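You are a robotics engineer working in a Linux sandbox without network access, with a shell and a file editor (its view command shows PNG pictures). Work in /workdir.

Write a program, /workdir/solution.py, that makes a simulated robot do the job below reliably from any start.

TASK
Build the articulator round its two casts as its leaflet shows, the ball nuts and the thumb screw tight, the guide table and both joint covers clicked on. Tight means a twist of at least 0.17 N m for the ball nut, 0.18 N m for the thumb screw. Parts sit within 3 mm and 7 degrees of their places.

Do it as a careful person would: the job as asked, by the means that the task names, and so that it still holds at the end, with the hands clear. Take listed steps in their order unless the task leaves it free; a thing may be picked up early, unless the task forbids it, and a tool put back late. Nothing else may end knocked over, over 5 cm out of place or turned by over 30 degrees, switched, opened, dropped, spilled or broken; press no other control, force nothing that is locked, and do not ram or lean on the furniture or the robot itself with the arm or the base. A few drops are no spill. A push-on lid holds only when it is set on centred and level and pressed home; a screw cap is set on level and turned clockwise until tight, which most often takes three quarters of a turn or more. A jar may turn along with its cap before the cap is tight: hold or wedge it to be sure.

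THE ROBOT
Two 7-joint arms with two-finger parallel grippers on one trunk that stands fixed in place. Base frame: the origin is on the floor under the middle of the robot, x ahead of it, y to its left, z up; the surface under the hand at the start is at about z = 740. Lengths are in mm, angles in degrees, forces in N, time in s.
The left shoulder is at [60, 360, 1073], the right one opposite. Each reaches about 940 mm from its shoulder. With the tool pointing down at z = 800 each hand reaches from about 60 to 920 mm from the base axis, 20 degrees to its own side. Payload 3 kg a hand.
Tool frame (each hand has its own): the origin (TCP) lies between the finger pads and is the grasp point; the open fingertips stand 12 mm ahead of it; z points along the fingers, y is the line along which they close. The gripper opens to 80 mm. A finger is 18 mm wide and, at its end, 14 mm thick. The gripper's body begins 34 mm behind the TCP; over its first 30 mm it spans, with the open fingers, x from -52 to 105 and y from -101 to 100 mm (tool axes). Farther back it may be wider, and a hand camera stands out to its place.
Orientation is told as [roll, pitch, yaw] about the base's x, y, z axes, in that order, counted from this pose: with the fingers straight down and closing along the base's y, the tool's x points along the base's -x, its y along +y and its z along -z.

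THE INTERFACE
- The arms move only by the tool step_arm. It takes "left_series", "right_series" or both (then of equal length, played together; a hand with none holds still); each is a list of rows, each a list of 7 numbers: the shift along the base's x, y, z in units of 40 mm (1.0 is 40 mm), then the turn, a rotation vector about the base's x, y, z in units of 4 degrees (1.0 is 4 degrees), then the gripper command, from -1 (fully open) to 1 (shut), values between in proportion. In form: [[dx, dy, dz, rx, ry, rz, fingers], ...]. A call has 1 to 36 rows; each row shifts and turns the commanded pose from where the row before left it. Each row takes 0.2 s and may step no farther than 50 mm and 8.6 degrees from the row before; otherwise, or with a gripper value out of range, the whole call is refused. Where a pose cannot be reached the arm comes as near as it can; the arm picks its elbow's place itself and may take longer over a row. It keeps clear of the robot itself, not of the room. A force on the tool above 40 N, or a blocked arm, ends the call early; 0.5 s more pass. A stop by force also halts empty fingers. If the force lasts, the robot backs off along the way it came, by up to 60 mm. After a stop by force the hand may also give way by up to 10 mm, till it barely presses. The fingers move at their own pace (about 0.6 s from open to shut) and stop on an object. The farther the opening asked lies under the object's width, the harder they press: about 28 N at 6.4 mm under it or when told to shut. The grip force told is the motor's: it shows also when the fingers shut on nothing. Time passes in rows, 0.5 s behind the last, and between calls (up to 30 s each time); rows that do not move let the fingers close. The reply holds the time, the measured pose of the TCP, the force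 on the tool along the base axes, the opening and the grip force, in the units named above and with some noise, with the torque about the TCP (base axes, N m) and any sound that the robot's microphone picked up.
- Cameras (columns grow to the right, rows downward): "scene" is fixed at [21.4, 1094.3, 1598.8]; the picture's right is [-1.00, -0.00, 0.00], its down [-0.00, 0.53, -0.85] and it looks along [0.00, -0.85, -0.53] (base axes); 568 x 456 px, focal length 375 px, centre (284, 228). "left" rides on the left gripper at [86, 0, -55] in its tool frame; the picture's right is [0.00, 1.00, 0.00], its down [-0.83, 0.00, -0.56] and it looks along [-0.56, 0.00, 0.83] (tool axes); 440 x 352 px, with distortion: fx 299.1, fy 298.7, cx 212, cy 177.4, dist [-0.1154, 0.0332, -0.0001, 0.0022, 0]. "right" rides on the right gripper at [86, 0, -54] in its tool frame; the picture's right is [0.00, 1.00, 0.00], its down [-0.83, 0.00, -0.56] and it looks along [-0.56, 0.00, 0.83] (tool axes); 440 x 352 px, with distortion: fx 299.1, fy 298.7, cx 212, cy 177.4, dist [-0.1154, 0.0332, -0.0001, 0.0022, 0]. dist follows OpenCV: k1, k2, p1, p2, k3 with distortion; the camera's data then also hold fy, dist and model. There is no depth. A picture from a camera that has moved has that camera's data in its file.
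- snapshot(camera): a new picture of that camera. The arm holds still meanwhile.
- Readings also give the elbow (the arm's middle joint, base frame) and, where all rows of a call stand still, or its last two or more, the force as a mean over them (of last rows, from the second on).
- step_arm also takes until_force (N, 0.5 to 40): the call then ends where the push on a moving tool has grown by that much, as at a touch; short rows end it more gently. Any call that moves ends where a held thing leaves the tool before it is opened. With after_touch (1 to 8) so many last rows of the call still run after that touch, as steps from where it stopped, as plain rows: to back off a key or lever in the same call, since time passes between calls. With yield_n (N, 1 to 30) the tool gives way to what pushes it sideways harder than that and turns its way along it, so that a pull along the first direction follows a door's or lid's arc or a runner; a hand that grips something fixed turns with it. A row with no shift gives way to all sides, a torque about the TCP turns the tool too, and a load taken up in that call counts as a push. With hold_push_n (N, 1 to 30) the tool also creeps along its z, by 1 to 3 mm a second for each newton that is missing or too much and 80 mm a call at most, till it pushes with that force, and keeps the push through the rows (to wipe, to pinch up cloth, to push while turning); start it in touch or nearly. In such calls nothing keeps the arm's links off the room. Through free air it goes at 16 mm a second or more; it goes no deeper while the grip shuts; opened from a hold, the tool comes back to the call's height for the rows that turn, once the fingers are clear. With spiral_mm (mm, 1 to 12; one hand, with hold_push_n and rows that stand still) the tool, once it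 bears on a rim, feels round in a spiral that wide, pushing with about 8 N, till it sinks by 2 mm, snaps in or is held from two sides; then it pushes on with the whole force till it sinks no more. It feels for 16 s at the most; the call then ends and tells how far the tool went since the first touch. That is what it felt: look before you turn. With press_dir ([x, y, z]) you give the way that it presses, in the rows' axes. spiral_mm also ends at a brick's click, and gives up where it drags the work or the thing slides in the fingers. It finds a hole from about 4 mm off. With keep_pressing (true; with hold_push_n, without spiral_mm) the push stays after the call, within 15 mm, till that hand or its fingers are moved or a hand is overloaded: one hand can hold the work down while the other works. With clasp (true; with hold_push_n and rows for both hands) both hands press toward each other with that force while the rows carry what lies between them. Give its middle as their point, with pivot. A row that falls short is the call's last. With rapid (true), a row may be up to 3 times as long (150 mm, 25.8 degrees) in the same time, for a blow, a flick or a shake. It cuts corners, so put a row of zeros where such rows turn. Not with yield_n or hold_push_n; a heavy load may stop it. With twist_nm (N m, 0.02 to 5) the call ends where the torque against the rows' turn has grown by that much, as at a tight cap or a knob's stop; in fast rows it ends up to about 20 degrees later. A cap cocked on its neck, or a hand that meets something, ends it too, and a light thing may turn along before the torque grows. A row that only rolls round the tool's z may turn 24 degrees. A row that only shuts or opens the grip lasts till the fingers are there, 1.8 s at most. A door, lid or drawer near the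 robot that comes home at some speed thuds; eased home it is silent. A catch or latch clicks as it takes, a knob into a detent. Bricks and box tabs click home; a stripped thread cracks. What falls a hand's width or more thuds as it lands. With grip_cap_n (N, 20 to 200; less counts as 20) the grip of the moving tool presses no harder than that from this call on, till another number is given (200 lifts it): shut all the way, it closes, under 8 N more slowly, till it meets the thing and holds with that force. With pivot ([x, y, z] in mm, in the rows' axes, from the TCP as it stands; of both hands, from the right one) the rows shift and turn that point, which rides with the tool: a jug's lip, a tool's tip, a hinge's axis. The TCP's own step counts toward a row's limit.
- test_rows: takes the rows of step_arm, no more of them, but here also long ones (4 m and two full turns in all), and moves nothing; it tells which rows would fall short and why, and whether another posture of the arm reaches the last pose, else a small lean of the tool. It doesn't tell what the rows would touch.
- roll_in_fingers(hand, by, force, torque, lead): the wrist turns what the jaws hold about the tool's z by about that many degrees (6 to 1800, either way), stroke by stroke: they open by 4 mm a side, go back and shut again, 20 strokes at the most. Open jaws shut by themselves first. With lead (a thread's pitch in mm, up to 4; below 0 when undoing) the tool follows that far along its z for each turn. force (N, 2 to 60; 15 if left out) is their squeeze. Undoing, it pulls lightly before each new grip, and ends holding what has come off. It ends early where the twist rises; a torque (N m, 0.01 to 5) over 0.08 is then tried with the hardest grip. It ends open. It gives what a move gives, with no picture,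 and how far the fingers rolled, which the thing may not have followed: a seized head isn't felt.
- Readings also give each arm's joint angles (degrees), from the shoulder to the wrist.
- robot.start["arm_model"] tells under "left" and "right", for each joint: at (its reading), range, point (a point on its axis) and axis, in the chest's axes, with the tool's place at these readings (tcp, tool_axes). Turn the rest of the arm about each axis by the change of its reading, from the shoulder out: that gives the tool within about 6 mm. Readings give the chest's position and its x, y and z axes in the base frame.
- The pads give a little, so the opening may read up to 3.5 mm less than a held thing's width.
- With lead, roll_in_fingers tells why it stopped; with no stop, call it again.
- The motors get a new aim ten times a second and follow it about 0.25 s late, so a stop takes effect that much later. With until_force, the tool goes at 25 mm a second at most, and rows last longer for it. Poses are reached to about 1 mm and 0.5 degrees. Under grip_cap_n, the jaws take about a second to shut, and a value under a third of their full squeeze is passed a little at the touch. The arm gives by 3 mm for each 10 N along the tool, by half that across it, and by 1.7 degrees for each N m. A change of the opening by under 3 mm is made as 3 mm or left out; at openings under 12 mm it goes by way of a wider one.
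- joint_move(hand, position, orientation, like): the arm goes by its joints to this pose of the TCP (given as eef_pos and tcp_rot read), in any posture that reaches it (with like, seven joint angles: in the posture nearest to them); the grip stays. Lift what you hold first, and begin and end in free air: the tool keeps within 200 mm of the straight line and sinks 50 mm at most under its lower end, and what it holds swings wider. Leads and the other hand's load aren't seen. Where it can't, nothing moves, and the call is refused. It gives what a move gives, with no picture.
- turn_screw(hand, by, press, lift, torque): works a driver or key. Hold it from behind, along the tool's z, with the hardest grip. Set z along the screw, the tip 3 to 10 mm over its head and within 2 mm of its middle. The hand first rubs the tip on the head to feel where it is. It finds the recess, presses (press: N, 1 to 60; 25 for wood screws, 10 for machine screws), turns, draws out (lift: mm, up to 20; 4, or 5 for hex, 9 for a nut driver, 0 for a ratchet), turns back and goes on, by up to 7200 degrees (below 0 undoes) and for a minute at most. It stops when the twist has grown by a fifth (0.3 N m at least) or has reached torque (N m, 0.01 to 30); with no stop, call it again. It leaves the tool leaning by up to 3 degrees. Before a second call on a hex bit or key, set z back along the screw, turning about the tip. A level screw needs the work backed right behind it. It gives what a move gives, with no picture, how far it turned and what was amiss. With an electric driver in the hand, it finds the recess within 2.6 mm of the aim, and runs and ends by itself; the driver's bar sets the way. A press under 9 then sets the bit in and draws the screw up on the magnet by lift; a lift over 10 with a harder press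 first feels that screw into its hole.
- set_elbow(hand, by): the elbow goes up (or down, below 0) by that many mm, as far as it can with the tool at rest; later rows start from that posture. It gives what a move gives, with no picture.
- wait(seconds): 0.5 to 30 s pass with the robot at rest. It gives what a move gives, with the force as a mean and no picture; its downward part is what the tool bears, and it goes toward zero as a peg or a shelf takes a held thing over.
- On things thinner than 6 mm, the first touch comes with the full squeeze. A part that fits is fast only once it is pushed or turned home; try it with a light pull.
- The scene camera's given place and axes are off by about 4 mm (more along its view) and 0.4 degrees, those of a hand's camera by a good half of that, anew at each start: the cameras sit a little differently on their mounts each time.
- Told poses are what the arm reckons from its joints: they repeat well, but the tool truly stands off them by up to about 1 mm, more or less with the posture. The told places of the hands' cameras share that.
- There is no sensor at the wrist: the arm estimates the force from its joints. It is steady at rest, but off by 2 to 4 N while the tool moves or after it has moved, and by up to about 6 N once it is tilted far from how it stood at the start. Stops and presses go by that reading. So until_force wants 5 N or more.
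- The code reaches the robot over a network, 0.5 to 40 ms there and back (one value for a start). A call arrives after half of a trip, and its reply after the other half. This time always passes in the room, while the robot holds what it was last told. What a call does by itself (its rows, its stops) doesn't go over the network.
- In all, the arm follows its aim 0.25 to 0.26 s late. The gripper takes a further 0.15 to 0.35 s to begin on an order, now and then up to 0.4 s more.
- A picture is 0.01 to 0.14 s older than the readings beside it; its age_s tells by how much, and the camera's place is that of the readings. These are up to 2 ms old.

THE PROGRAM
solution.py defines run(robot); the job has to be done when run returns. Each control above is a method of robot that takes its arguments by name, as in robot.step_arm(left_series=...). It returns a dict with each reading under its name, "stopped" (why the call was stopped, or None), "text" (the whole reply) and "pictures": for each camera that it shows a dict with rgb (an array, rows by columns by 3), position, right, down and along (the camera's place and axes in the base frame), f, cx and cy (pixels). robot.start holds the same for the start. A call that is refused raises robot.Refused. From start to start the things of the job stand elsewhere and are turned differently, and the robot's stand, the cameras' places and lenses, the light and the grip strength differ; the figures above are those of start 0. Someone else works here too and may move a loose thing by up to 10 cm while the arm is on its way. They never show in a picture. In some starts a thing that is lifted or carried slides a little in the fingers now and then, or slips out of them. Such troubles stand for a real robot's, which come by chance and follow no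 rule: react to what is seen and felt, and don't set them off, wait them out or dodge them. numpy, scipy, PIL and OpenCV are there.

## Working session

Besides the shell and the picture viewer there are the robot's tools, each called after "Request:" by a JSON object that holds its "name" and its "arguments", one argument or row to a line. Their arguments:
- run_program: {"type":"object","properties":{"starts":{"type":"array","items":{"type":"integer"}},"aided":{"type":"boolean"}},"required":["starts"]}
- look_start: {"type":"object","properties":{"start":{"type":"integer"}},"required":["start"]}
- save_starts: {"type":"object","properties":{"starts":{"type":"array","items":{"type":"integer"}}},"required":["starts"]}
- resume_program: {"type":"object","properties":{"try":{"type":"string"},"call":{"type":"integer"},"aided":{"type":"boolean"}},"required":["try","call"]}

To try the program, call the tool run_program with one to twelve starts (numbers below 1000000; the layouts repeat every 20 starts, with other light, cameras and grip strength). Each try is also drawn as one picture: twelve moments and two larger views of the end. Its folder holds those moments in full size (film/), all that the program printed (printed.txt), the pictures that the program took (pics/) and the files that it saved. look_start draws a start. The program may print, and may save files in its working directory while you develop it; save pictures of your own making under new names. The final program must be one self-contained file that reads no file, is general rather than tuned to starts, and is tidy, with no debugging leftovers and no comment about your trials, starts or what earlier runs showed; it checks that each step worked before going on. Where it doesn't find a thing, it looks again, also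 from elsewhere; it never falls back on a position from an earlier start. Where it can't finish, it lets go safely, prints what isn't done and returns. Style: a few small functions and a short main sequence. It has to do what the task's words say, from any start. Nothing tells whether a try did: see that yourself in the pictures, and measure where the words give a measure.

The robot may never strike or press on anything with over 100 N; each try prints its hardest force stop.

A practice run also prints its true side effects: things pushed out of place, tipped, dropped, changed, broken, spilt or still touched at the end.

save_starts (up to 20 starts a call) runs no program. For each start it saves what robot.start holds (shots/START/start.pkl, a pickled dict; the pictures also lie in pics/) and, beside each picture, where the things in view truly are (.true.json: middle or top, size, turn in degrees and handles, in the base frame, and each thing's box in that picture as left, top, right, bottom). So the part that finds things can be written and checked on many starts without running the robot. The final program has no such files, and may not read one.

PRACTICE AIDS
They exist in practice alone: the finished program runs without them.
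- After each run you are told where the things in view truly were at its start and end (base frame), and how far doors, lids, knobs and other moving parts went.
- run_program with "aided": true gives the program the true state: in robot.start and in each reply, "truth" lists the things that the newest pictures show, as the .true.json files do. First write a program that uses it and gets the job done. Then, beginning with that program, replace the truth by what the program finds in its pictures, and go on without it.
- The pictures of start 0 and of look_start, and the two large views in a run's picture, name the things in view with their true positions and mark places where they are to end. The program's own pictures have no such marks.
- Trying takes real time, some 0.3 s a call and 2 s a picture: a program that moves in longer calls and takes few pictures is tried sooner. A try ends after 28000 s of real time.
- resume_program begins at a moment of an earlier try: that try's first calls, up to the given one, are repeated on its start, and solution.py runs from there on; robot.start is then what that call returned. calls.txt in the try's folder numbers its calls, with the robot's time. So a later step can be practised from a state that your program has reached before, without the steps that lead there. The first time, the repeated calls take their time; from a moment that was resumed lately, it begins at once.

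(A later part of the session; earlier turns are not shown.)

```bash
cd /workdir; cat src/10_geometry* src/25_kinds* src/40_arm*
```

```text
import itertools
from contextlib import contextmanager
from dataclasses import dataclass, replace
from functools import cached_property, lru_cache
from operator import itemgetter

import cv2
import numpy as np
from scipy import ndimage
from scipy.spatial import ConvexHull, cKDTree
from scipy.spatial.transform import Rotation

UP = np.array([0.0, 0.0, 1.0])


# ---------------------------------------------------------------- geometry

def frame(axes=np.eye(3), origin=(0, 0, 0)):
    pose = np.eye(4)
    pose[:3, :3], pose[:3, 3] = axes, origin
    return pose


def shift(x=0.0, y=0.0, z=0.0):
    return frame(origin=(x, y, z))


def turn(axis, degrees):
    i, j = {'x': (1, 2), 'y': (2, 0), 'z': (0, 1)}[axis]
    c, s = np.cos(np.radians(degrees)), np.sin(np.radians(degrees))
    pose = np.eye(4)
    pose[i, i], pose[i, j], pose[j, i], pose[j, j] = c, -s, s, c
    return pose


def inv(pose):
    return frame(pose[:3, :3].T, -pose[:3, :3].T @ pose[:3, 3])


def carry(pose, points):
    return np.asarray(points) @ pose[:3, :3].T + pose[:3, 3]


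def norm(vectors):
    return np.linalg.norm(vectors, axis=-1)


def unit(vectors):
    return vectors / np.maximum(norm(vectors), 1e-9)[..., None]


def moved(pose, step):
    """The pose after a step: a shift and a rotation vector (radians) about its origin."""
    return frame(Rotation.from_rotvec(step[3:]).as_matrix() @ pose[:3, :3], pose[:3, 3] + step[:3])


def step_between(start, end):
    spin = Rotation.from_matrix(end[:3, :3] @ start[:3, :3].T).as_rotvec()
    return np.r_[end[:3, 3] - start[:3, 3], spin]


def apart(one, other):
    """Distance in mm and angle in degrees between two poses."""
    step = step_between(one, other)
    return norm(step[:3]), np.degrees(norm(step[3:]))


def wrap(degrees, period=360):
    return (degrees + period / 2) % period - period / 2


def tilt_of(pose):
    return np.degrees(np.arccos(np.clip(pose[2, 2], -1, 1)))


def yaw_of(pose):
    return np.degrees(np.arctan2(pose[1, 0] - pose[0, 1], pose[0, 0] + pose[1, 1]))


def spun(pose, axis, degrees):
    """The pose turned about the upright through a point."""
    return shift(*axis) @ turn('z', degrees) @ inv(shift(*axis)) @ pose


def unspun(pose, like):
    """The pose of a round thing, turned about its own axis to be most like another."""
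    return pose @ turn('z', yaw_of(inv(pose) @ like))


def raised(pose, height):
    return shift(z=max(height - pose[2, 3], 0)) @ pose


def at_height(outline, z):
    return np.c_[outline, np.full(len(outline), float(z))]


def circle(radius, centre=(0, 0), count=24):
    angles = np.arange(count) * 2 * np.pi / count
    return np.c_[np.cos(angles), np.sin(angles)] * radius + centre


def mirrored(half):
    """A closed outline from its right half, which runs from front to rear."""
    half = np.array(half, float)
    return np.r_[half, half[::-1] * (-1, 1)]


def rounded_bar(half_length, front, rear, radius):
    arc = circle(radius, count=12)
    return mirrored(np.r_[arc[[9, 10, 11, 0]] + (half_length - radius, front + radius),
                          arc[:4] + (half_length - radius, rear - radius)])


def along(path, spacing):
    """Evenly spread points of a polyline, and its direction at each."""
    legs = np.diff(path, axis=0)
    ends = np.cumsum(norm(legs))
    count = max(int(ends[-1] / spacing), 2)
    runs = (np.arange(count) + 0.5) * ends[-1] / count
    leg = np.searchsorted(ends, runs)
    ways = unit(legs[leg])
    return path[leg + 1] - ways * (ends[leg] - runs)[:, None], ways


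class Shape:
    """A rigid body as convex solids, with the edges by which a camera sees it."""

    def __init__(self, spacing=1.5):
        self.spacing = spacing
        self.solids, self.corners, self.balls = [], [], []
        self.edges = np.zeros((0, 7))   # point, direction, weight
        self.flanks = np.zeros((0, 5))  # point on a cylinder's axis, radius, weight

    def solid(self, corners):
        self.corners.append(np.array(corners, float))
        self.solids.append(np.unique(ConvexHull(corners).equations.round(5), axis=0))
        return self

    def box(self, xs, ys, zs):
        return self.solid(list(itertools.product(xs, ys, zs)))

    def edge(self, path, weight=1.0):
        if weight:
            points, ways = along(np.array(path, float), self.spacing)
            self.edges = np.r_[self.edges, np.c_[points, ways, np.full(len(ways), weight)]]
        return self

    def loop(self, outline, z, weight=1.0):
        return self.edge(at_height(np.r_[outline, outline[:1]], z), weight)

    def prism(self, outline, low, high, weights=(0.5, 1.0)):
        self.loop(outline, low, weights[0]).loop(outline, high, weights[1])
        return self.solid(np.r_[at_height(outline, low), at_height(outline, high)])

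    def ring(self, radius, z, centre=(0, 0), weight=1.0):
        return self.loop(circle(radius, centre, 120), z, weight)

    def cylinder(self, radius, low, high, centre=(0, 0), weights=(1.0, 1.0, 1.0), tip=None):
        """A cylinder or cone; the weights are those of its lower rim, flanks and upper rim."""
        tip = tip or radius
        self.ring(radius, low, centre, weights[0]).ring(tip, high, centre, weights[2])
        if weights[1]:
            axis, _ = along(np.array([(*centre, low), (*centre, high)], float), self.spacing)
            radii = np.interp(axis[:, 2], (low, high), (radius, tip))
            self.flanks = np.r_[self.flanks, np.c_[axis, radii, np.full(len(axis), weights[1])]]
        return self.solid(np.r_[at_height(circle(radius, centre), low), at_height(circle(tip, centre), high)])

    def ball(self, radius, z):
        self.balls.append((radius, z))
        ways = np.array([w for w in itertools.product((-1, 0, 1), repeat=3) if any(w)], float)
        return self.solid(unit(ways) * radius + (0, 0, z))

    def join(self, other, offset):
        for corners in other.corners:
            self.solid(corners + offset)
        self.edges = np.r_[self.edges, other.edges + np.r_[offset, 0, 0, 0, 0]]
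        self.flanks = np.r_[self.flanks, other.flanks + np.r_[offset, 0, 0]]
        return self

    def welded(self):
        """Drops the edges along which two of the solids join flush."""
        points, ways = self.edges[:, :3], self.edges[:, 3:6]
        outside = points + np.cross(ways, UP) * 0.7
        seam = (self.distance(outside) < 0.05) & (self.edges[:, 6] <= 1)
        self.edges = self.edges[~seam]
        return self

    @cached_property
    def bounds(self):
        corners = np.concatenate(self.corners)
        return np.array([corners.min(0), corners.max(0)])

    @cached_property
    def middle(self):
        return self.bounds.mean(0)

    @cached_property
    def radius(self):
        return norm(np.concatenate(self.corners) - self.middle).max()

    @cached_property
    def core(self):
        """Points spread evenly through the body."""
        points = np.random.default_rng(0).uniform(*self.bounds, (8000, 3))
        return points[self.distance(points) < -1][:400]

    @cached_property
    def skin(self):
        """Points a few millimetres apart all over the body's surface."""
        step, points = 2.5 * self.spacing, list(self.corners)
        for corners in self.corners:
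            for triangle in corners[ConvexHull(corners).simplices]:
                count = int(norm(triangle - np.roll(triangle, 1, 0)).max() / step) + 1
                i, j = np.triu_indices(count + 1)
                points.append(np.c_[i, j - i, count - j] @ triangle / count)
        points = np.concatenate(points)
        return points[np.unique(points // step, axis=0, return_index=True)[1]]

    def heights(self, pose):
        """The heights of the body's lowest and highest points."""
        heights = carry(pose, np.concatenate(self.corners))[:, 2]
        return heights.min(), heights.max()

    def distance(self, points):
        """A lower bound of the points' distances from the body; negative inside."""
        return np.min([(points @ planes[:, :3].T + planes[:, 3]).max(1) for planes in self.solids], axis=0)

    def hides(self, points, eye):
        hidden = np.zeros(len(points), bool)
        for planes in self.solids:
            start = points @ planes[:, :3].T + planes[:, 3] + 0.25
            rate = (eye - points) @ planes[:, :3].T + 1e-9
            cross = -start / rate
            enter = np.where(rate < 0, cross, 0).max(1).clip(0)
            hidden |= enter < np.where(rate > 0, cross, 1).min(1)
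        return hidden

    def contour(self, eye):
        """The edges and silhouette lines that show from a viewpoint."""
        view = eye[:2] - self.flanks[:, :2]
        spread = np.arccos(np.minimum(self.flanks[:, 3] / np.maximum(norm(view), 1e-6), 1))
        steep = norm(view) / np.maximum(norm(eye - self.flanks[:, :3]), 1e-6)
        lines = [self.edges]
        for side in (-1, 1):
            angle = np.arctan2(view[:, 1], view[:, 0]) + side * spread
            points = self.flanks[:, :3] + at_height(np.c_[np.cos(angle), np.sin(angle)], 0) * self.flanks[:, 3:4]
            lines.append(np.c_[points, np.tile(UP * side, (len(points), 1)), self.flanks[:, 4] * steep])
        for radius, z in self.balls:
            sight = unit(eye - (0, 0, z))
            across = unit(np.cross(sight, (0.6, 0.8, 0.01)))
            spokes = circle(1) @ np.array([across, np.cross(sight, across)])
            lines.append(np.c_[spokes * radius + (0, 0, z), np.cross(sight, spokes), np.full(len(spokes), 0.5)])
        lines = np.concatenate(lines)
        return lines, ~self.hides(lines[:, :3], eye)


# ---------------------------------------------------------------- the kinds of things

BENCH = 740.0
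# Colours as multiples of the bench's grey.
STEEL, WHITE, BLACK = (1.15, 1.15, 1.18), (1.42, 1.38, 1.34), (0.25, 0.25, 0.25)
RED, PINK, BLUE = (1.1, 0.36, 0.33), (1.11, 0.54, 0.6), (0.33, 0.54, 0.88)
YELLOW, MINT, TEAL = (1.19, 0.98, 0.48), (0.86, 1.02, 0.89), (0.34, 0.8, 0.78)
BRASS, WOOD, MAT = (0.91, 0.76, 0.45), (0.9, 0.7, 0.46), (0.29, 0.49, 0.41)


@dataclass(eq=False)
class Kind:
    name: str
    shape: Shape
    colours: list
    period: int = 0         # the turn about z after which it is the same again; 0 if it is round
    holds: tuple = ()       # where to pinch it: x, y, z, the tool's yaw, how far back the TCP stays, the width
    entry: float = 8        # how far above its seat it begins to meet the other parts
    rests: tuple = ((0, 0),)  # the ways it can lie, the usual one first: its turn about x and its height above the bench
    squeeze: float = 200    # the hardest grip that it bears
    proud: float = 0        # how far above its seat it rests until it is screwed or clicked home


LOWER_FRAME = Kind('lower frame', lower_frame_shape(), [STEEL], 360)
UPPER_FRAME = Kind('upper frame', upper_frame_shape(), [STEEL], 360,
                   [(0, 18, 5, 90, 8.5, 42), (0, 2, 5, 90, 8.5, 41), (0, 32, 5, 90, 8.5, 43)], 13)
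CROSSBAR = Kind('crossbar', crossbar_shape(), [STEEL], 180, [(x, 0, 5, 0, 8.5, 22) for x in (24, -24, 30, -30, 0, 12, -12)], 20)
LOWER_PLATE = Kind('blue plate', lower_plate_shape(), [BLUE], 180, [(0, 0, 5, yaw, 8.5, 57.5) for yaw in range(0, 180, 15)])
UPPER_PLATE = Kind('red plate', upper_plate_shape(), [RED], 180, LOWER_PLATE.holds)
LOWER_CAST = Kind('lower cast', lower_cast_shape(), [YELLOW], 360, [(0, 5, 16, 90, 3, 66), (0, -0.8, 16, 0, 3, 59.5)])
UPPER_CAST = Kind('upper cast', upper_cast_shape(), [WHITE, MINT], 360, [(0, 0, 28, yaw, 8, 55.5) for yaw in range(0, 180, 15)])
# The wax cracks if it is squeezed across its arch, so it is taken by its wall.
WAX_WALL = [(22.8, 4, 76), (20.7, -3, 72), (24.8, 12, 79), (18.3, -9.3, 61), (15.5, -13.6, 50), (11.5, -17, 36),
            (7.5, -19.2, 22), (3.5, -20.2, 10), (0, -20.5, 0)]
WAX = Kind('wax bite', wax_shape(), [PINK], 360,
           [(side * x, y, 5, side * yaw, 8, 16) for x, y, yaw in WAX_WALL for side in (1, -1)], squeeze=20)
GUIDE = Kind('guide table', guide_shape(), [WHITE], 0, [(0, 0, 14, 0, 8.5, 30)], 10,
             [(0, 0), (0, 10), (40, 0), (93, 0), (180, 0)], proud=1.2)
PILLAR = Kind('pillar', pillar_shape(), [BLACK], 0, [(0, 0, 58, 0, 6, 17), (0, 0, 20, 0, 5, 17)], 86,
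              [(0, 26), (0, 0), (90, 0)])
NUT = Kind('ball nut', nut_shape(), [BRASS], 0, [(0, 0, 6, 0, 9, 25)], 10, [(0, 0), (90, 0), (127, 0)], proud=5.8)
PIN = Kind('incisal pin', pin_shape(), [RED], 0, [(0, 0, 111, 0, 3, 15), (0, 0, 70, 0, 8, 6)], 88, [(0, 4), (88, 0)])
SCREW = Kind('thumb screw', screw_shape(), [BLACK], 0, [(0, 0, 31, 0, 3, 28), (0, 0, 7, 0, 3, 6)], 18,
             list(itertools.product((180, 65, 93), (0, 10))), proud=6)
COVER = Kind('joint cover', cover_shape(), [TEAL], 0, [(0, 0, 7, 0, 7.5, 24)], 4, [(0, 0), (90, 0)], proud=1.3)
RACK = Kind('pillar rack', rack_shape(), [WOOD], 180)
THREADED, CLICKED = (NUT, SCREW), (GUIDE, COVER)

# The leaflet's order, with each part's seat in the lower frame's axes.
LEAFLET = [(LOWER_PLATE, (0, 0, 17)), (GUIDE, (*FRONT_HOLE, 8)), (LOWER_CAST, (0, 0, 26)), (WAX, (0, -0.8, 57)),
           (UPPER_CAST, (0, 0, 62.4)), (UPPER_PLATE, (0, 0, 95.4)), *[(PILLAR, (*post, 17)) for post in POSTS],
           (CROSSBAR, (0, 60, 83)), *[(NUT, (*post, 93)) for post in POSTS], (UPPER_FRAME, (0, 0, 104.4)),
           (PIN, (*FRONT_HOLE, 27)), (SCREW, (0, 0, 96.4)), *[(COVER, (*post, 115)) for post in POSTS]]


# ---------------------------------------------------------------- the arms

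DOWN = frame(np.diag([-1.0, 1.0, -1.0]))
WIDE = 80.0
WRIST = 207.0
REACH = 713.0
LIMB_RADIUS = 65.0
EASY_POSTURE = [-45, -23, 0, 152, 0, 51, -45]


class Setback(Exception):
    """A step did not go as planned. It may name a thing that has to be looked for."""

    def __init__(self, reason, missing=None):
        super().__init__(reason)
        self.missing = missing


def finger_shape(opening):
    shape = Shape(3)
    for side in (-1, 1):
        shape.box((-10, 10), (side * (opening / 2 - 0.5), side * (opening / 2 + 15)), (-8, 11.5))
        shape.solid([(x, side * (opening / 2 + y), z) for x in (-12, 12) for y, z in ((6, -6), (17, -5), (14, -37), (28, -37))])
    return shape


@lru_cache(maxsize=None)
def hand_shape(opening):
    """Fingers, body, the box at its side, the camera, its stalk, and the wrist."""
    shape = finger_shape(opening)
    shape.solid([(side * x, y, z) for side in (-1, 1) for y in (-103, 103) for x, z in ((20, -34), (30, -100), (25, -130))])
    shape.box((-53, -20), (-20, 20), (-88, -43))
    shape.solid([(x, y, z) for y in (-15, 15) for x, z in ((73, -61), (97, -45), (114, -69), (90, -86))])
    shape.solid([(x, y, z) for y in (-6, 6) for x, z in ((25, -83), (25, -99), (85, -60), (85, -76))])
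    return shape.prism(circle(47, count=12), -260, -98, (0, 0))


def pad_edges():
    """The dark finger pads' outline as the hand's camera sees it, with the gripper wide open."""
    shape = Shape(1)
    for side in ((1, 1, 1), (1, -1, 1)):
        for line in ([(8.7, 48.5, 9.88), (8.7, 41.2, 9.7)], [(8.7, 49.46, 8.5), (8.7, 49.51, -2.8)],
                     [(7, 49.4, -4.36), (-7, 48.43, -5.35)], [(-8.7, 47.5, -5.45), (-8.7, 41.3, -5.26)]):
            shape.edge(np.array(line) * side)
    return shape


def lean_of(pose):
    """The rotation vector that takes a tool from pointing straight down to its direction."""
    axis = np.cross(-UP, pose[:3, 2])
    return unit(axis) * np.arctan2(norm(axis), -pose[2, 2])


def heading_of(pose):
    return yaw_of(moved(pose, np.r_[0, 0, 0, -lean_of(pose)]) @ DOWN)


def tool_pose(origin, heading, lean=(0, 0, 0)):
    return moved(turn('z', heading) @ DOWN, np.r_[origin, lean])


class Arm:
    def __init__(self, robot, side):
        self.robot, self.side, self.sign = robot, side, 1 if side == 'left' else -1
        self.reply, self.opening = robot.start, WIDE
        self.aim, self.readings = self.pose, 3
        self.other, self.held, self.grip, self.snaps, self.cramped = None, None, None, 0, False
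        self.rest = tool_pose((330, 640 * self.sign, 1010), 0)
        self.shoulder = np.add(robot.start['chest position'], robot.start['arm_model'][side]['point'][0])
        data = robot.start['pictures'][side]
        axes = Rotation.from_matrix(np.c_[data['right'], data['down'], data['along']]).as_matrix()
        self.mount = inv(self.pose) @ frame(axes, data['position'])

    def reading(self, name):
        return np.array(self.reply[f'{self.side}_{name}'])

    @property
    def pose(self):
        axes = Rotation.from_euler('xyz', self.reading('tcp_rot'), degrees=True).as_matrix()
        return frame(axes, self.reading('eef_pos')) @ DOWN

    @property
    def parked(self):
        return apart(self.aim, self.rest)[0] < 20

    @property
    def windup(self):
        return abs(self.reading('joint angles')[2])

    def look(self):
        data = self.robot.snapshot(camera=self.side)['pictures'][self.side]
        return Picture(data, self.pose, self.mount, finger_shape(self.reading('grip_width')))

    def calibrate(self, pictures):
        """Finds how the camera sits on its mount from where the open finger pads show in the pictures' mean."""
        rgb = sum(np.float32(picture.data['rgb']) for picture in pictures) / len(pictures)
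        mean, pads = Picture({**pictures[0].data, 'rgb': rgb}, np.eye(4), self.mount, None), pad_edges()
        across = np.arange(-7, 7.1, 0.5)
        steps = np.array(list(itertools.product(across, across, range(-14, 15)))) @ self.mount[:3, :3].T
        slope = norm(np.stack(np.gradient(cv2.GaussianBlur(mean.rgb.mean(-1), (0, 0), 1)), -1))
        best = np.argmax([np.sqrt(sample(slope, mean.project(pads.edges[::2, :3] + some[:, None])[0]).clip(0)).sum(1)
                          for some in np.split(steps, len(across))])
        seen = fit(pads, shift(*steps[best]), [mean], (9, 9, 9, 0.01, 0.01, 1), pivot=frame(self.mount[:3, :3]))
        self.mount = inv(seen) @ self.mount
        for picture in pictures:
            picture.pose = picture.tool @ self.mount

    def stretch(self, pose):
        """How far the arm reaches out for a pose, or for the same pose lifted clear of the bench."""
        out = pose[:3, 3] - WRIST * pose[:3, 2] - self.shoulder
        return np.hypot(max(abs(out[2]), 130), norm(out[:2]) - 88)

    def forearm(self, pose):
        """Roughly the forearm's direction."""
        out = pose[:3, 3] - WRIST * pose[:3, 2] - self.shoulder
        return 0.6 * out - UP * np.sqrt(max(326 ** 2 - (0.45 * self.stretch(pose)) ** 2, 0))

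    def forearm_end(self, pose):
        """The middle of the joint that stands out beside the wrist."""
        axis = pose[:3, 2]
        return pose[:3, 3] - WRIST * axis + 88 * unit(np.cross(axis, np.cross(axis, self.forearm(pose))))

    def limb(self, pose):
        """Points along the middle of the wrist and the forearm."""
        wrist = pose[:3, 3] - WRIST * pose[:3, 2]
        return np.r_[[wrist], np.linspace(self.forearm_end(pose), wrist - self.forearm(pose), 10)]

    def middle(self, pose):
        """The heading at which the wrist is in the middle of its range."""
        x, y, _ = Rotation.from_rotvec(-lean_of(pose)).apply(self.forearm(pose))
        return np.degrees(np.arctan2(y, x)) - 45 * self.sign

    def heading(self, pose):
        """The tool's heading, counted through the turns that the wrist allows."""
        middle = self.middle(pose)
        return middle + wrap(heading_of(pose) - middle)

    def strain(self, pose):
        """A cost that grows toward the arm's limits, and is infinite beyond them."""
        stretch, twist = self.stretch(pose), abs(wrap(heading_of(pose) - self.middle(pose)))
        return np.inf if stretch > REACH or twist > 150 else 0.01 * max(stretch - 620, 0) + (twist / 150) ** 2

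    def in_reach(self, pose):
        """The pose, drawn toward the shoulder as far as that is needed."""
        inward = unit((self.shoulder - pose[:3, 3])[:2])
        return shift(*inward * 1.1 * max(self.stretch(pose) - REACH, 0)) @ pose

    def line(self, start, end, stride=45.0):
        """The poses from start to end, a row apart and slowing down at both ends."""
        first, last = (np.r_[pose[:3, 3], self.heading(pose), lean_of(pose)] for pose in (start, end))
        change = last - first
        rows = max(norm(change[:3]) / stride, (abs(change[3]) + np.degrees(norm(change[4:]))) / 8.3)
        pace = np.r_[0.4, np.ones(int(rows)), 0.45, 0.15]
        states = first + np.outer(np.cumsum(pace) / pace.sum(), change)
        return [self.in_reach(tool_pose(state[:3], state[3], state[4:])) for state in states[:-1]] + [end]

    def follow(self, poses, **options):
        """Moves through the poses, one a row. Returns why it stopped early, or None."""
        for first in range(0, len(poses), 36):
            chunk = poses[first:first + 36]
            steps = [step_between(a, b) for a, b in zip([self.aim] + chunk, chunk)]
            rows = [np.r_[step[:3] / 40, np.degrees(step[3:]) / 4, 1 - 2 * self.opening / WIDE].tolist() for step in steps]
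            try:
                self.reply = self.robot.step_arm(**{f'{self.side}_series': rows}, **options)
            except self.robot.Refused as refusal:
                raise Setback(f'a move was refused ({refusal})') from refusal
            self.aim = chunk[-1]
            self.snaps += 'snap' in self.reply['text']
            short = 'out of reach' in self.reply['text']
            self.cramped |= short
            stopped = self.reply['stopped'] or short and 'a place was out of reach'
            if stopped or 'hold_push_n' in options:
                self.reckon(afresh=True)
                if stopped and 'asked' not in stopped and 'spiral_mm' not in options:
                    raise Setback(stopped)
                return stopped

    def reckon(self, afresh=False):
        """The commanded pose isn't told, so it is estimated as a running mean of the readings."""
        self.readings = 1 if afresh else min(self.readings + 1, 5)
        self.aim = moved(self.aim, step_between(self.aim, self.pose) / self.readings)

    def move(self, *goals, stride=45.0, **options):
        """Moves in straight lines; down among the things on the bench slowly, so that an unforeseen touch stays gentle."""
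        legs = [self.line(start, end, min(stride, 11) if end[2, 3] < min(start[2, 3] - 5, BENCH + 200) else stride)
                for start, end in zip((self.aim, *goals), goals)]
        stopped = self.follow(sum(legs, []), **options)
        if not options:
            self.reckon()
        return stopped

    def unwind(self):
        """Brings a parked arm whose shoulder has wound itself up back into an easy posture."""
        try:
            self.reply = self.robot.joint_move(hand=self.side, position=self.rest[:3, 3].tolist(), orientation=[0, 0, 0],
                                               like=EASY_POSTURE)
        except self.robot.Refused as refusal:
            print(f'The {self.side} arm keeps its posture ({refusal}).')
        self.cramped = False
        self.reckon(afresh=True)

    def set_fingers(self, opening, force=200):
        self.opening = float(np.clip(opening, 0, WIDE))
        self.follow([self.aim], grip_cap_n=force)
        return self.reading('grip_width')
```

```bash
cd /workdir; cat src/50_bench* src/60_plan*
```

```text
# ---------------------------------------------------------------- what is known of the bench

@dataclass(eq=False)
class Part:
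    kind: Kind
    seat: np.ndarray = None
    pose: np.ndarray = None
    built: bool = False
    attached: bool = False  # whether it has been started on its thread

    @property
    def centre(self):
        return carry(self.pose, self.kind.shape.middle)


def all_turns(pose, period):
    return [pose @ turn('z', yaw) for yaw in range(0, 360, period or 15)]


@lru_cache(maxsize=4)
def assembled(parts):
    """The parts in their seats, as one thing."""
    shape = Shape()
    for part in parts:
        shape.join(part.kind.shape, part.seat[:3, 3])
    return Kind('articulator', shape, list({colour for part in parts for colour in part.kind.colours}), 360)


class Bench:
    def __init__(self, arms):
        self.arms = arms   # the one at work comes first
        self.gauge = None  # the arm whose camera last measured the lower frame
        self.base = Part(LOWER_FRAME, np.eye(4), built=True)
        self.parts = [Part(kind, shift(*seat)) for kind, seat in LEAFLET]
        self.things = [Part(RACK), self.base, *self.parts]
        self.scenery = np.zeros((0, 3))
        self.back = (0,), (np.inf,)

    @property
    def built(self):
        return tuple(thing for thing in self.things if thing.built)

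    def others(self, *parts):
        return [(thing.kind.shape, thing.pose) for thing in self.things if thing not in parts and thing.pose is not None]

    def obstacles(self, *parts):
        return np.concatenate([self.scenery] + [carry(pose, shape.skin) for shape, pose in self.others(*parts)])

    def obstacles_to_come(self, part):
        """What will stand about when it is the part's turn."""
        earlier = self.parts[:self.parts.index(part)]
        built = [carry(self.base.pose @ other.seat, other.kind.shape.skin) for other in earlier]
        return np.concatenate([self.obstacles(part, *earlier), *built])

    def note(self, part, pose):
        """Takes down a part's pose. What is built goes along with the lower frame."""
        for thing in self.parts:
            if part is self.base and thing.built:
                thing.pose = pose @ inv(part.pose) @ thing.pose
        part.pose = pose

    def before_leaflets(self, pose):
        ys, xs = self.back
        return pose[0, 3] < xs[abs(np.subtract(ys, pose[1, 3])).argmin()] - 2

    def search(self, overview, part):
        """Looks for a part in an overview; for one that has gone astray also on the articulator. Returns whether it shows."""
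        things, kind = self.built if part is self.base else (part,), part.kind
        if part is self.base:
            kind = assembled(things)
        elif part.pose is not None and norm((part.centre - self.base.centre)[:2]) < 200:
            floors = {17, part.seat[2, 3], *(thing.kind.shape.heights(thing.seat)[1] for thing in self.built[-5:])}
            kind = replace(kind, rests=[*kind.rests, *itertools.product({tilt for tilt, _ in kind.rests}, floors)])
        merit, pose = overview.find(kind, self.others(*things), self.before_leaflets, CERTAIN if part.pose is None else 1)
        if merit > CREDIBLE:
            self.note(part, pose)
        return merit > CREDIBLE

    def chart(self, pictures):
        """Finds the leaflets, the parts that aren't built in yet, and what else stands about."""
        overview = Overview(pictures, (200, -704), (1000, 576))
        self.back = overview.grid[0, :, 1], overview.leaflet_foot
        wanted = [thing for thing in self.things if thing is self.base or not thing.built]
        for thing in wanted:
            thing.pose = thing.pose if thing.built else None
        for thing in sorted(wanted, key=lambda thing: -thing.kind.shape.radius):
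            self.search(overview, thing)
        self.scenery = np.r_[overview.leaflets(), overview.clutter(self.others())]

    def neighbours(self, part, within):
        """The other loose parts that lie within a distance of a part."""
        loose = [other for other in self.parts if other is not part and other.pose is not None and not other.built]
        return [other for other in loose
                if part.kind.shape.distance(carry(inv(part.pose) @ other.pose, other.kind.shape.skin)).min() < within]

    def misfit(self, part):
        """How far a part is from its seat, in mm and in degrees."""
        error, period = inv(self.base.pose @ part.seat) @ part.pose, part.kind.period
        middle = part.kind.shape.middle
        return norm(carry(error, middle) - middle), np.hypot(tilt_of(error), wrap(yaw_of(error), period) if period else 0)

    def sits(self, part):
        """Whether a part is in its seat, or on its way down its thread or catch."""
        distance, angle = self.misfit(part)
        return distance < 13 if part.attached else distance < np.hypot(2.7, part.kind.proud) and angle < 7

    def seats(self, part):
        return all_turns(self.base.pose @ part.seat @ shift(z=part.kind.proud), part.kind.period)

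    def spare_places(self, part):
        """Poses at which a part can be put aside, with room all round and in easy reach of both arms."""
        if part.kind is PIN:  # it stands only in its rack
            return all_turns(part.pose, 0)
        spots = np.array(list(itertools.product(range(380, 580, 15), range(-330, 391, 15))))
        room = cKDTree(self.obstacles(part)[:, :2]).query(spots)[0] - part.kind.shape.radius
        spot = spots[np.argmax(np.minimum(room, 70) - 0.05 * norm(spots - part.centre[:2]))]
        return all_turns(shift(*spot) @ resting(part.kind.shape, part.kind.rests[0][0], 0), 15)


# ---------------------------------------------------------------- planning

MEETING = np.array([430.0, 0.0, 1000.0])


@dataclass(eq=False)
class Grip:
    tool: np.ndarray  # the tool's pose in the part's axes
    width: float
    lean: float
    cost: float


@lru_cache(maxsize=None)
def grips(kind):
    found = []
    for rank, (x, y, z, yaw, back, width) in enumerate(kind.holds):
        for spin, lean in itertools.product(range(0, 360, 180 if kind.period else 15), range(-175, 181, 5)):
            tool = shift(x, y, z) @ turn('z', yaw + spin) @ DOWN @ turn('y', lean) @ shift(z=-back)
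            askew = abs(wrap(lean, 90))
            found.append(Grip(tool, width, lean, 0.03 * rank + 5 * bool(askew) + 0.05 * askew))
    return found


def clearance(shape, pose, points):
    near = points[norm(points - carry(pose, shape.middle)) < shape.radius + 15]
    return shape.distance(carry(inv(pose), near)).min(initial=15)


def finger_room(tool, width, points):
    """The hand's margin from a part between its fingers and from points around it, and the opening that gives it."""
    openings = [min(round(width + extra), WIDE) for extra in (20, 12, 7)]
    return max((min((opening - width) / 2, clearance(hand_shape(opening), tool, points)), opening) for opening in openings)


def crowding(margin):
    return 25 / margin - 2.5 if margin > 0.5 else np.inf


def cheapest(options, extra):
    """The least sum of an option's cost and its extra cost, which is slow to work out; and that option."""
    best = np.inf, None
    for cost, option in sorted(options, key=itemgetter(0)):
        if cost < best[0]:
            best = min(best, (cost + extra(option), option), key=itemgetter(0))
    return best


def need(choice, reason):
    cost, option = choice
    if cost == np.inf:
        raise Setback(reason)
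    return option


def beside_meeting(arm):
    return tool_pose(MEETING + (0, 220 * arm.sign, 0), -30 * arm.sign)


def meeting(giver, grip, receiver, other):
    """The cost and the giver's pose for a handover in which both hands lean alike toward each other."""
    lean = np.arccos(np.clip(grip.tool[:3, 2] @ other.tool[:3, 2], -1, 1)) / 2
    options = []
    for heading in range(0, 360, 10):
        taking = tool_pose(MEETING, heading, (-receiver.sign * lean, 0, 0))
        giving = taking @ inv(other.tool) @ grip.tool
        unlike = norm(giving[:3, 2] - taking[:3, 2] * (1, -1, 1))
        options.append((20 * unlike + giver.strain(giving) + receiver.strain(taking), giving))
    return min(options, key=itemgetter(0))


def route(arm, goal, obstacles):
    """The way to a goal: up, across at the lowest height that is clear, and down."""
    bodies = [(hand_shape(round(float(arm.reading('grip_width')))), np.eye(4)), (hand_shape(arm.opening), np.eye(4))]
    if arm.held:
        bodies[1] = arm.held.kind.shape, inv(arm.grip.tool)
    for height in np.arange(np.clip(max(arm.aim[2, 3], goal[2, 3]), BENCH + 90, 1060), 1075, 15):
        up, over = (arm.in_reach(raised(pose, height)) for pose in (arm.aim, goal))
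        if all(clearance(shape, pose @ offset, obstacles) > 12
               for pose in arm.line(up, over, 25) for shape, offset in bodies):
            break
    return [pose for pose, end in ((up, arm.aim), (over, goal)) if pose[2, 3] > end[2, 3] + 1] + [goal]


def steadying(bench, arm):
    """The cost and the way for a parked arm to set its shut fingers on the guide table, clear of the other, rolling hand."""
    spot, hand = carry(bench.base.pose, np.r_[FRONT_HOLE, 27]), hand_shape(0)
    swept = Shape(3).prism(circle(120), -135, -30).prism(circle(55), -270, 0)
    obstacles = np.r_[bench.obstacles(), carry(arm.other.aim, swept.skin)]
    obstacles = obstacles[(norm(obstacles - spot) > 45) | (obstacles[:, 2] > spot[2] + 3)]
    things, other_arm = cKDTree(obstacles), cKDTree(arm.other.limb(arm.other.aim))

    def extra(way):
        poses = arm.line(arm.rest, way[0]) + arm.line(*way)
        limbs = np.concatenate([arm.limb(pose) for pose in poses])
        gap = min(things.query(limbs)[0].min(), other_arm.query(limbs)[0].min() - LIMB_RADIUS) - LIMB_RADIUS
        if gap < 10 or hand.heights(way[1])[0] < BENCH + 10:
            return np.inf
        return 200 / gap + crowding(min(clearance(hand, pose, obstacles) for pose in poses) - 5)
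    ways = []
    for heading, lean in itertools.product(range(0, 360, 15), (-40, -30, 45, 60)):
        end = shift(*spot) @ turn('z', heading) @ DOWN @ turn('y', lean) @ shift(9 * np.sign(lean), 0, -12)
        ways.append((shift(z=10) @ end @ shift(z=-130), end))
    return cheapest([(sum(map(arm.strain, way)), way) for way in ways], extra)


class Planner:
    """Chooses the arms and the grips for bringing a part to its seat, or for putting it aside."""

    def __init__(self, bench, part, aside=False, obstacles=None):
        self.part, self.arms, self.aside = part, bench.arms, aside
        self.entry = 24 if aside else part.kind.entry - part.kind.proud
        self.places = bench.spare_places(part) if aside else bench.seats(part)
        self.most_tilt = 50 if aside else 5 if part.kind in THREADED else 21
        self.obstacles = bench.obstacles(part) if obstacles is None else obstacles
        self.rooms, self.passes = {}, {}

    def room(self, tool, width):
        key = (tool.round(2) + 0).tobytes(), width
        if key not in self.rooms:
            lowest = hand_shape(width).heights(tool)[0]
            self.rooms[key] = finger_room(tool, width, self.obstacles[self.obstacles[:, 2] > lowest - 0.5])
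        return self.rooms[key]

    def tightness(self, arm, tool, width):
        return crowding(min(self.room(tool, width)[0], (norm(self.obstacles - arm.forearm_end(tool)).min() - LIMB_RADIUS) / 2))

    def final_tilt(self, grip):
        return tilt_of(self.places[0] @ grip.tool @ DOWN)

    def turns_over(self, grip):
        return self.final_tilt(grip) > 60

    def placing(self, arm, grip):
        """The cost and the best of the places for an arm that holds the part in a grip."""
        if self.final_tilt(grip) > self.most_tilt:
            return np.inf, None
        return cheapest([(arm.strain(place @ grip.tool), place) for place in self.places],
                        lambda place: self.tightness(arm, place @ grip.tool, grip.width))

    def passing(self, grip, receiver, giver=None):
        """The cost and the grip with which the receiver best takes the part over from the other hand."""
        hand = carry(grip.tool, hand_shape(grip.width).skin)

        def extra(other):
            cost = crowding(finger_room(other.tool, other.width, hand)[0]) + self.fouling(other)
            if cost < np.inf:
                cost += self.placing(receiver, other)[0] + (meeting(giver, grip, receiver, other)[0] if giver else 0)
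            return cost
        return cheapest([(other.cost + 5 * abs(other.tool[:3, 1] @ grip.tool[:3, 1]), other)
                         for other in grips(self.part.kind) if other.lean % 180 == 0 and self.final_tilt(other) < 1], extra)

    def fouling(self, grip):
        return 0 if clearance(hand_shape(min(grip.width + 10, WIDE)), grip.tool, self.part.kind.shape.skin) > 0 else np.inf

    def takings(self):
        """The grips that suit the way the part lies, each raised so that the hand stays above what it lies on."""
        floor = self.part.kind.shape.heights(self.part.pose)[0]
        for grip in grips(self.part.kind):
            tool = self.part.pose @ grip.tool
            tilt, skew = tilt_of(tool @ DOWN), abs(tool[2, 1])
            if tilt < 50 and skew < 0.35:
                lift = max(floor + 1.5 - hand_shape(grip.width).heights(tool)[0], 0)
                if lift < 4.5:
                    yield replace(grip, tool=inv(self.part.pose) @ shift(z=lift) @ tool,
                                  cost=grip.cost + 0.1 * tilt + 20 * skew + lift)

    def onward(self, arm, grip):
        """The cost of getting the part to its place from a grip, by way of the other hand if it must be turned over."""
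        if not self.turns_over(grip):
            return self.placing(arm, grip)[0]
        key = arm, grip.width, grip.lean
        if key not in self.passes:
            self.passes[key] = self.passing(grip, arm.other)[0]
        return self.passes[key]

    def taking(self):
        """The cost, and the arm and grip with which to pick the part up. The arm at work is preferred."""
        def extra(option):
            arm, grip = option
            cost = self.tightness(arm, self.part.pose @ grip.tool, grip.width) + self.fouling(grip)
            return cost + self.onward(arm, grip) if cost < np.inf else cost
        return cheapest([(grip.cost + arm.strain(self.part.pose @ grip.tool) + rank, (arm, grip))
                         for grip in self.takings() for rank, arm in enumerate(self.arms)], extra)
```

```bash
cd /workdir; cat src/70_look* src/75_carry*
```

```text
# ---------------------------------------------------------------- looking

SURVEY_ROWS = [(424, 970, 0, 24), (670, 980, 0, 14), (758, 975, 180, -20)]  # the tool's x, z, heading and pitch
SURVEY_COLUMNS = {'left': (290, 150, 10), 'right': (-440, -280, -130)}


def park(bench, arm, way=None):
    if not arm.parked:
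        arm.move(*way or route(arm, arm.rest, bench.obstacles(arm.held)))
        if arm.cramped or arm.windup > 40:
            arm.unwind()


def travel(bench, arm, goal):
    """Moves an arm over the things on the bench to a pose, once the other arm is out of its way."""
    park(bench, arm.other)
    bench.arms = [arm, arm.other]
    if arm.cramped or arm.windup > 80 and not arm.held:
        park(bench, arm)
    arm.move(*route(arm, goal, bench.obstacles(arm.held)))


def look_from(bench, arm, poses):
    pictures = []
    for pose in poses:
        travel(bench, arm, pose)
        pictures.append(arm.look())
    return pictures


def stations(arm):
    return [tool_pose((x, y, z), heading, (0, np.radians(pitch), 0))
            for row, (x, z, heading, pitch) in enumerate(SURVEY_ROWS) for y in SURVEY_COLUMNS[arm.side][::(-1) ** row]]


def survey(bench):
    """Looks over the whole bench with both hands."""
    pictures = []
    for arm in bench.arms:
        arm.opening = WIDE
        own = look_from(bench, arm, stations(arm))
        arm.calibrate(own)
        pictures += own
    bench.chart(pictures)
    bench.gauge = None


def around(part, pictures):
    return Overview(pictures, part.centre[:2].round() - 176, part.centre[:2].round() + 176)


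def relocate(bench, part):
    """Looks for a part around where it was last, and then all over the bench."""
    if part.pose is not None:
        centre, pictures = part.centre[:2], []
        for arm in bench.arms:
            arm.opening = WIDE
            pictures += look_from(bench, arm, [pose for pose in stations(arm) if all(abs(pose[:2, 3] - centre) < (300, 170))])
        if pictures and bench.search(around(part, pictures), part):
            return
    survey(bench)


def inspect(bench, arm):
    """Measures the lower frame anew. Returns the two pictures taken for that."""
    base = bench.base
    top = max(thing.kind.shape.heights(thing.pose)[1] for thing in bench.built)
    poses = [arm.in_reach(tool_pose((*base.pose[:2, 3], top + 88), heading - 20 * arm.sign)) for heading in (-50, 50)]
    pictures = look_from(bench, arm, sorted(poses, key=lambda pose: abs(arm.heading(pose) - arm.heading(arm.aim))))
    merit, pose = best_fit(base.kind.shape, [base.pose], pictures, ON_BENCH, bench.others(base))
    if merit < 0.47 and bench.search(around(base, pictures), base):
        merit, pose = best_fit(base.kind.shape, [base.pose, pose], pictures, ON_BENCH, bench.others(base))
    if merit < 0.32:
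        raise Setback('the lower frame is not where it stood', base)
    bench.note(base, pose)
    bench.gauge = arm
    return pictures


def confirm_frame(bench, arm, picture):
    """Makes sure, past a held part, that the articulator still stands where it was measured."""
    others = bench.others(arm.held, *bench.built) + [(arm.held.kind.shape, picture.tool @ inv(arm.grip.tool))]
    merit, pose = best_fit(assembled(bench.built).shape, [bench.base.pose], [picture], ON_BENCH, others)
    if merit < 0.25 or apart(pose @ arm.held.seat, bench.base.pose @ arm.held.seat)[0] > 3:
        raise Setback('the lower frame is not where it stood', bench.base)


def recheck(bench, part, pictures):
    """Refines a loose part's pose from close by, and makes sure that it still lies there."""
    kind, others = part.kind, bench.others(part)
    pose = settle(kind.shape, fit(kind.shape, part.pose, pictures, ON_BENCH, others), pictures, others)
    if credit(kind, pose, pictures[-1:], others) < 0.15 or norm(carry(pose, kind.shape.middle) - part.centre) > 7:
        raise Setback(f'the {kind.name} is not where it lay')
    part.pose = pose if kind.period else unspun(pose, part.pose)


def regard(arm, picture):
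    """Checks how the held part sits in the fingers, and takes note if it has slid. A round one stays in the pads' grooves."""
    kind, tool = arm.held.kind, picture.tool
    expected = tool @ inv(arm.grip.tool)
    steady = best_fit(kind.shape, [expected], [picture], (0.1, 0.1, 0.1, 0.1, 0.2, 0.2), pivot=tool)[0]
    if kind.period:
        guesses = [tool @ turn('y', tip) @ shift(z=slide) @ inv(arm.grip.tool) for tip in (0, -8, 8) for slide in (0, 3)]
        merit, seen = best_fit(kind.shape, guesses, [picture], IN_HAND, pivot=tool)
    else:
        guesses = [expected @ shift(z=slide) for slide in (0, -3, -6, 3)]
        merit, seen = best_fit(kind.shape, guesses, [picture], IN_GROOVE, pivot=expected)
    if merit > 1.15 * steady + 0.04:
        arm.grip = replace(arm.grip, tool=inv(seen) @ tool)


# ---------------------------------------------------------------- taking and setting down

def pinch(arm, part, grip):
    """Shuts the fingers on a part, and takes note of how it sits between them."""
    if abs(arm.set_fingers(0, part.kind.squeeze) - grip.width + 1) > 3.5:
        arm.set_fingers(grip.width + 12)
        raise Setback('the fingers missed it')
    arm.held, arm.grip = part, grip


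def note_grip(arm, pose):
    """Takes note of the held part's pose. The pads' grooves align a round part and partly centre it."""
    tool = inv(pose) @ arm.pose
    if not arm.held.kind.period:
        x, _, z = carry(inv(arm.grip.tool), tool[:3, 3])
        tool = arm.grip.tool @ shift(x * arm.grip.width / 50, 0, z)
    arm.grip = replace(arm.grip, tool=tool)


def close_in(arm, *goals):
    if arm.move(*goals, until_force=10) and apart(arm.pose, goals[-1])[0] > 1.5 and arm.move(goals[-1], until_force=10):
        raise Setback('the hand met something on its way')


def pick(bench, planner, arm, grip):
    part = planner.part
    arm.opening = planner.room(part.pose @ grip.tool, grip.width)[1]
    pictures = look_from(bench, arm, [shift(z=65) @ part.pose @ grip.tool])
    recheck(bench, part, pictures)
    close_in(arm, shift(z=50) @ part.pose @ grip.tool, part.pose @ grip.tool)
    recheck(bench, part, pictures + [arm.look()])
    if apart(arm.pose, part.pose @ grip.tool)[0] > 1.2:
        arm.move(part.pose @ grip.tool)
    pinch(arm, part, grip)
    part.pose = fit(part.kind.shape, part.pose, [arm.look()], ON_BENCH, bench.others(part))
    note_grip(arm, part.pose)


def hand_over(bench, planner, giver):
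    """Turns the held part over by passing it to the other hand."""
    receiver, part, shape = giver.other, giver.held, giver.held.kind.shape
    grip = need(planner.passing(giver.grip, receiver, giver), 'the other hand can get no hold of it')
    giving = meeting(giver, giver.grip, receiver, grip)[1]
    travel(bench, giver, beside_meeting(giver))
    giver.move(giving)
    regard(giver, giver.look())
    pose, fingers = giver.pose @ inv(giver.grip.tool), [(finger_shape(giver.grip.width), giver.pose)]
    receiver.opening = finger_room(pose @ grip.tool, grip.width, carry(giver.pose, hand_shape(giver.grip.width).skin))[1]
    receiver.move(beside_meeting(receiver), pose @ grip.tool @ shift(z=-45))
    pictures = []
    for freedom in ((2, 2, 2, 0.01, 0.01, 0.01), (3, 3, 3, 0.5, 0.5, 0.5)):
        pictures.append(receiver.look())
        pose = fit(shape, pose, pictures, freedom, fingers, pivot=pose @ grip.tool)
        close_in(receiver, pose @ grip.tool)
    pinch(receiver, part, grip)
    note_grip(receiver, pose)
    giver.held = None
    giver.set_fingers(giver.grip.width + 14)
    giver.move(giver.aim @ shift(z=-70), beside_meeting(giver), stride=30)
    park(bench, giver)
    receiver.move(beside_meeting(receiver))
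    return receiver


def fetch(bench, planner, arm, grip):
    """Picks the part up. Returns the arm that then holds it the right way up."""
    pick(bench, planner, arm, grip)
    return hand_over(bench, planner, arm) if planner.turns_over(grip) else arm


def set_down(bench, planner, arm):
    """Carries the held part over its place and lowers it until it rests there. If it catches, it is tried a little aside."""
    part, entry = arm.held, planner.entry
    place = need(planner.placing(arm, arm.grip), 'it cannot be set down from this grip')
    picture, = look_from(bench, arm, [shift(z=entry + 12) @ place @ arm.grip.tool])
    regard(arm, picture)
    if not planner.aside:
        confirm_frame(bench, arm, picture)
    goal, slack = place @ arm.grip.tool, np.clip(entry / 4, 2, 8)
    arm.move(shift(z=entry + 3) @ goal, stride=4)
    for attempt, offset in enumerate([(0, 0), (0, 0), *circle(1.4, count=6)[[0, 3, 1, 4, 2, 5]]]):
        if attempt > 1:
            arm.move(shift(z=2) @ arm.aim, raised(shift(*offset) @ goal, arm.aim[2, 3] + 2), stride=2)
        arm.move(shift(*offset, -5) @ goal, stride=2 if entry < 22 else 5, until_force=12 if attempt else 8)
        if arm.pose[2, 3] < goal[2, 3] + slack:
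            break
    if not -3.5 < arm.pose[2, 3] - goal[2, 3] < slack:
        raise Setback('it does not come to rest in its place')
    part.pose, arm.held = place, None


def let_go(arm):
    """Takes the push off the hand, so that it doesn't drop when the fingers open, and draws it back."""
    arm.follow([shift(z=arm.pose[2, 3] - arm.aim[2, 3]) @ arm.aim])
    arm.held = None
    arm.set_fingers(max(arm.reading('grip_width') + 7, arm.opening))
    arm.move(arm.in_reach(shift(z=45) @ arm.aim), stride=15)
```

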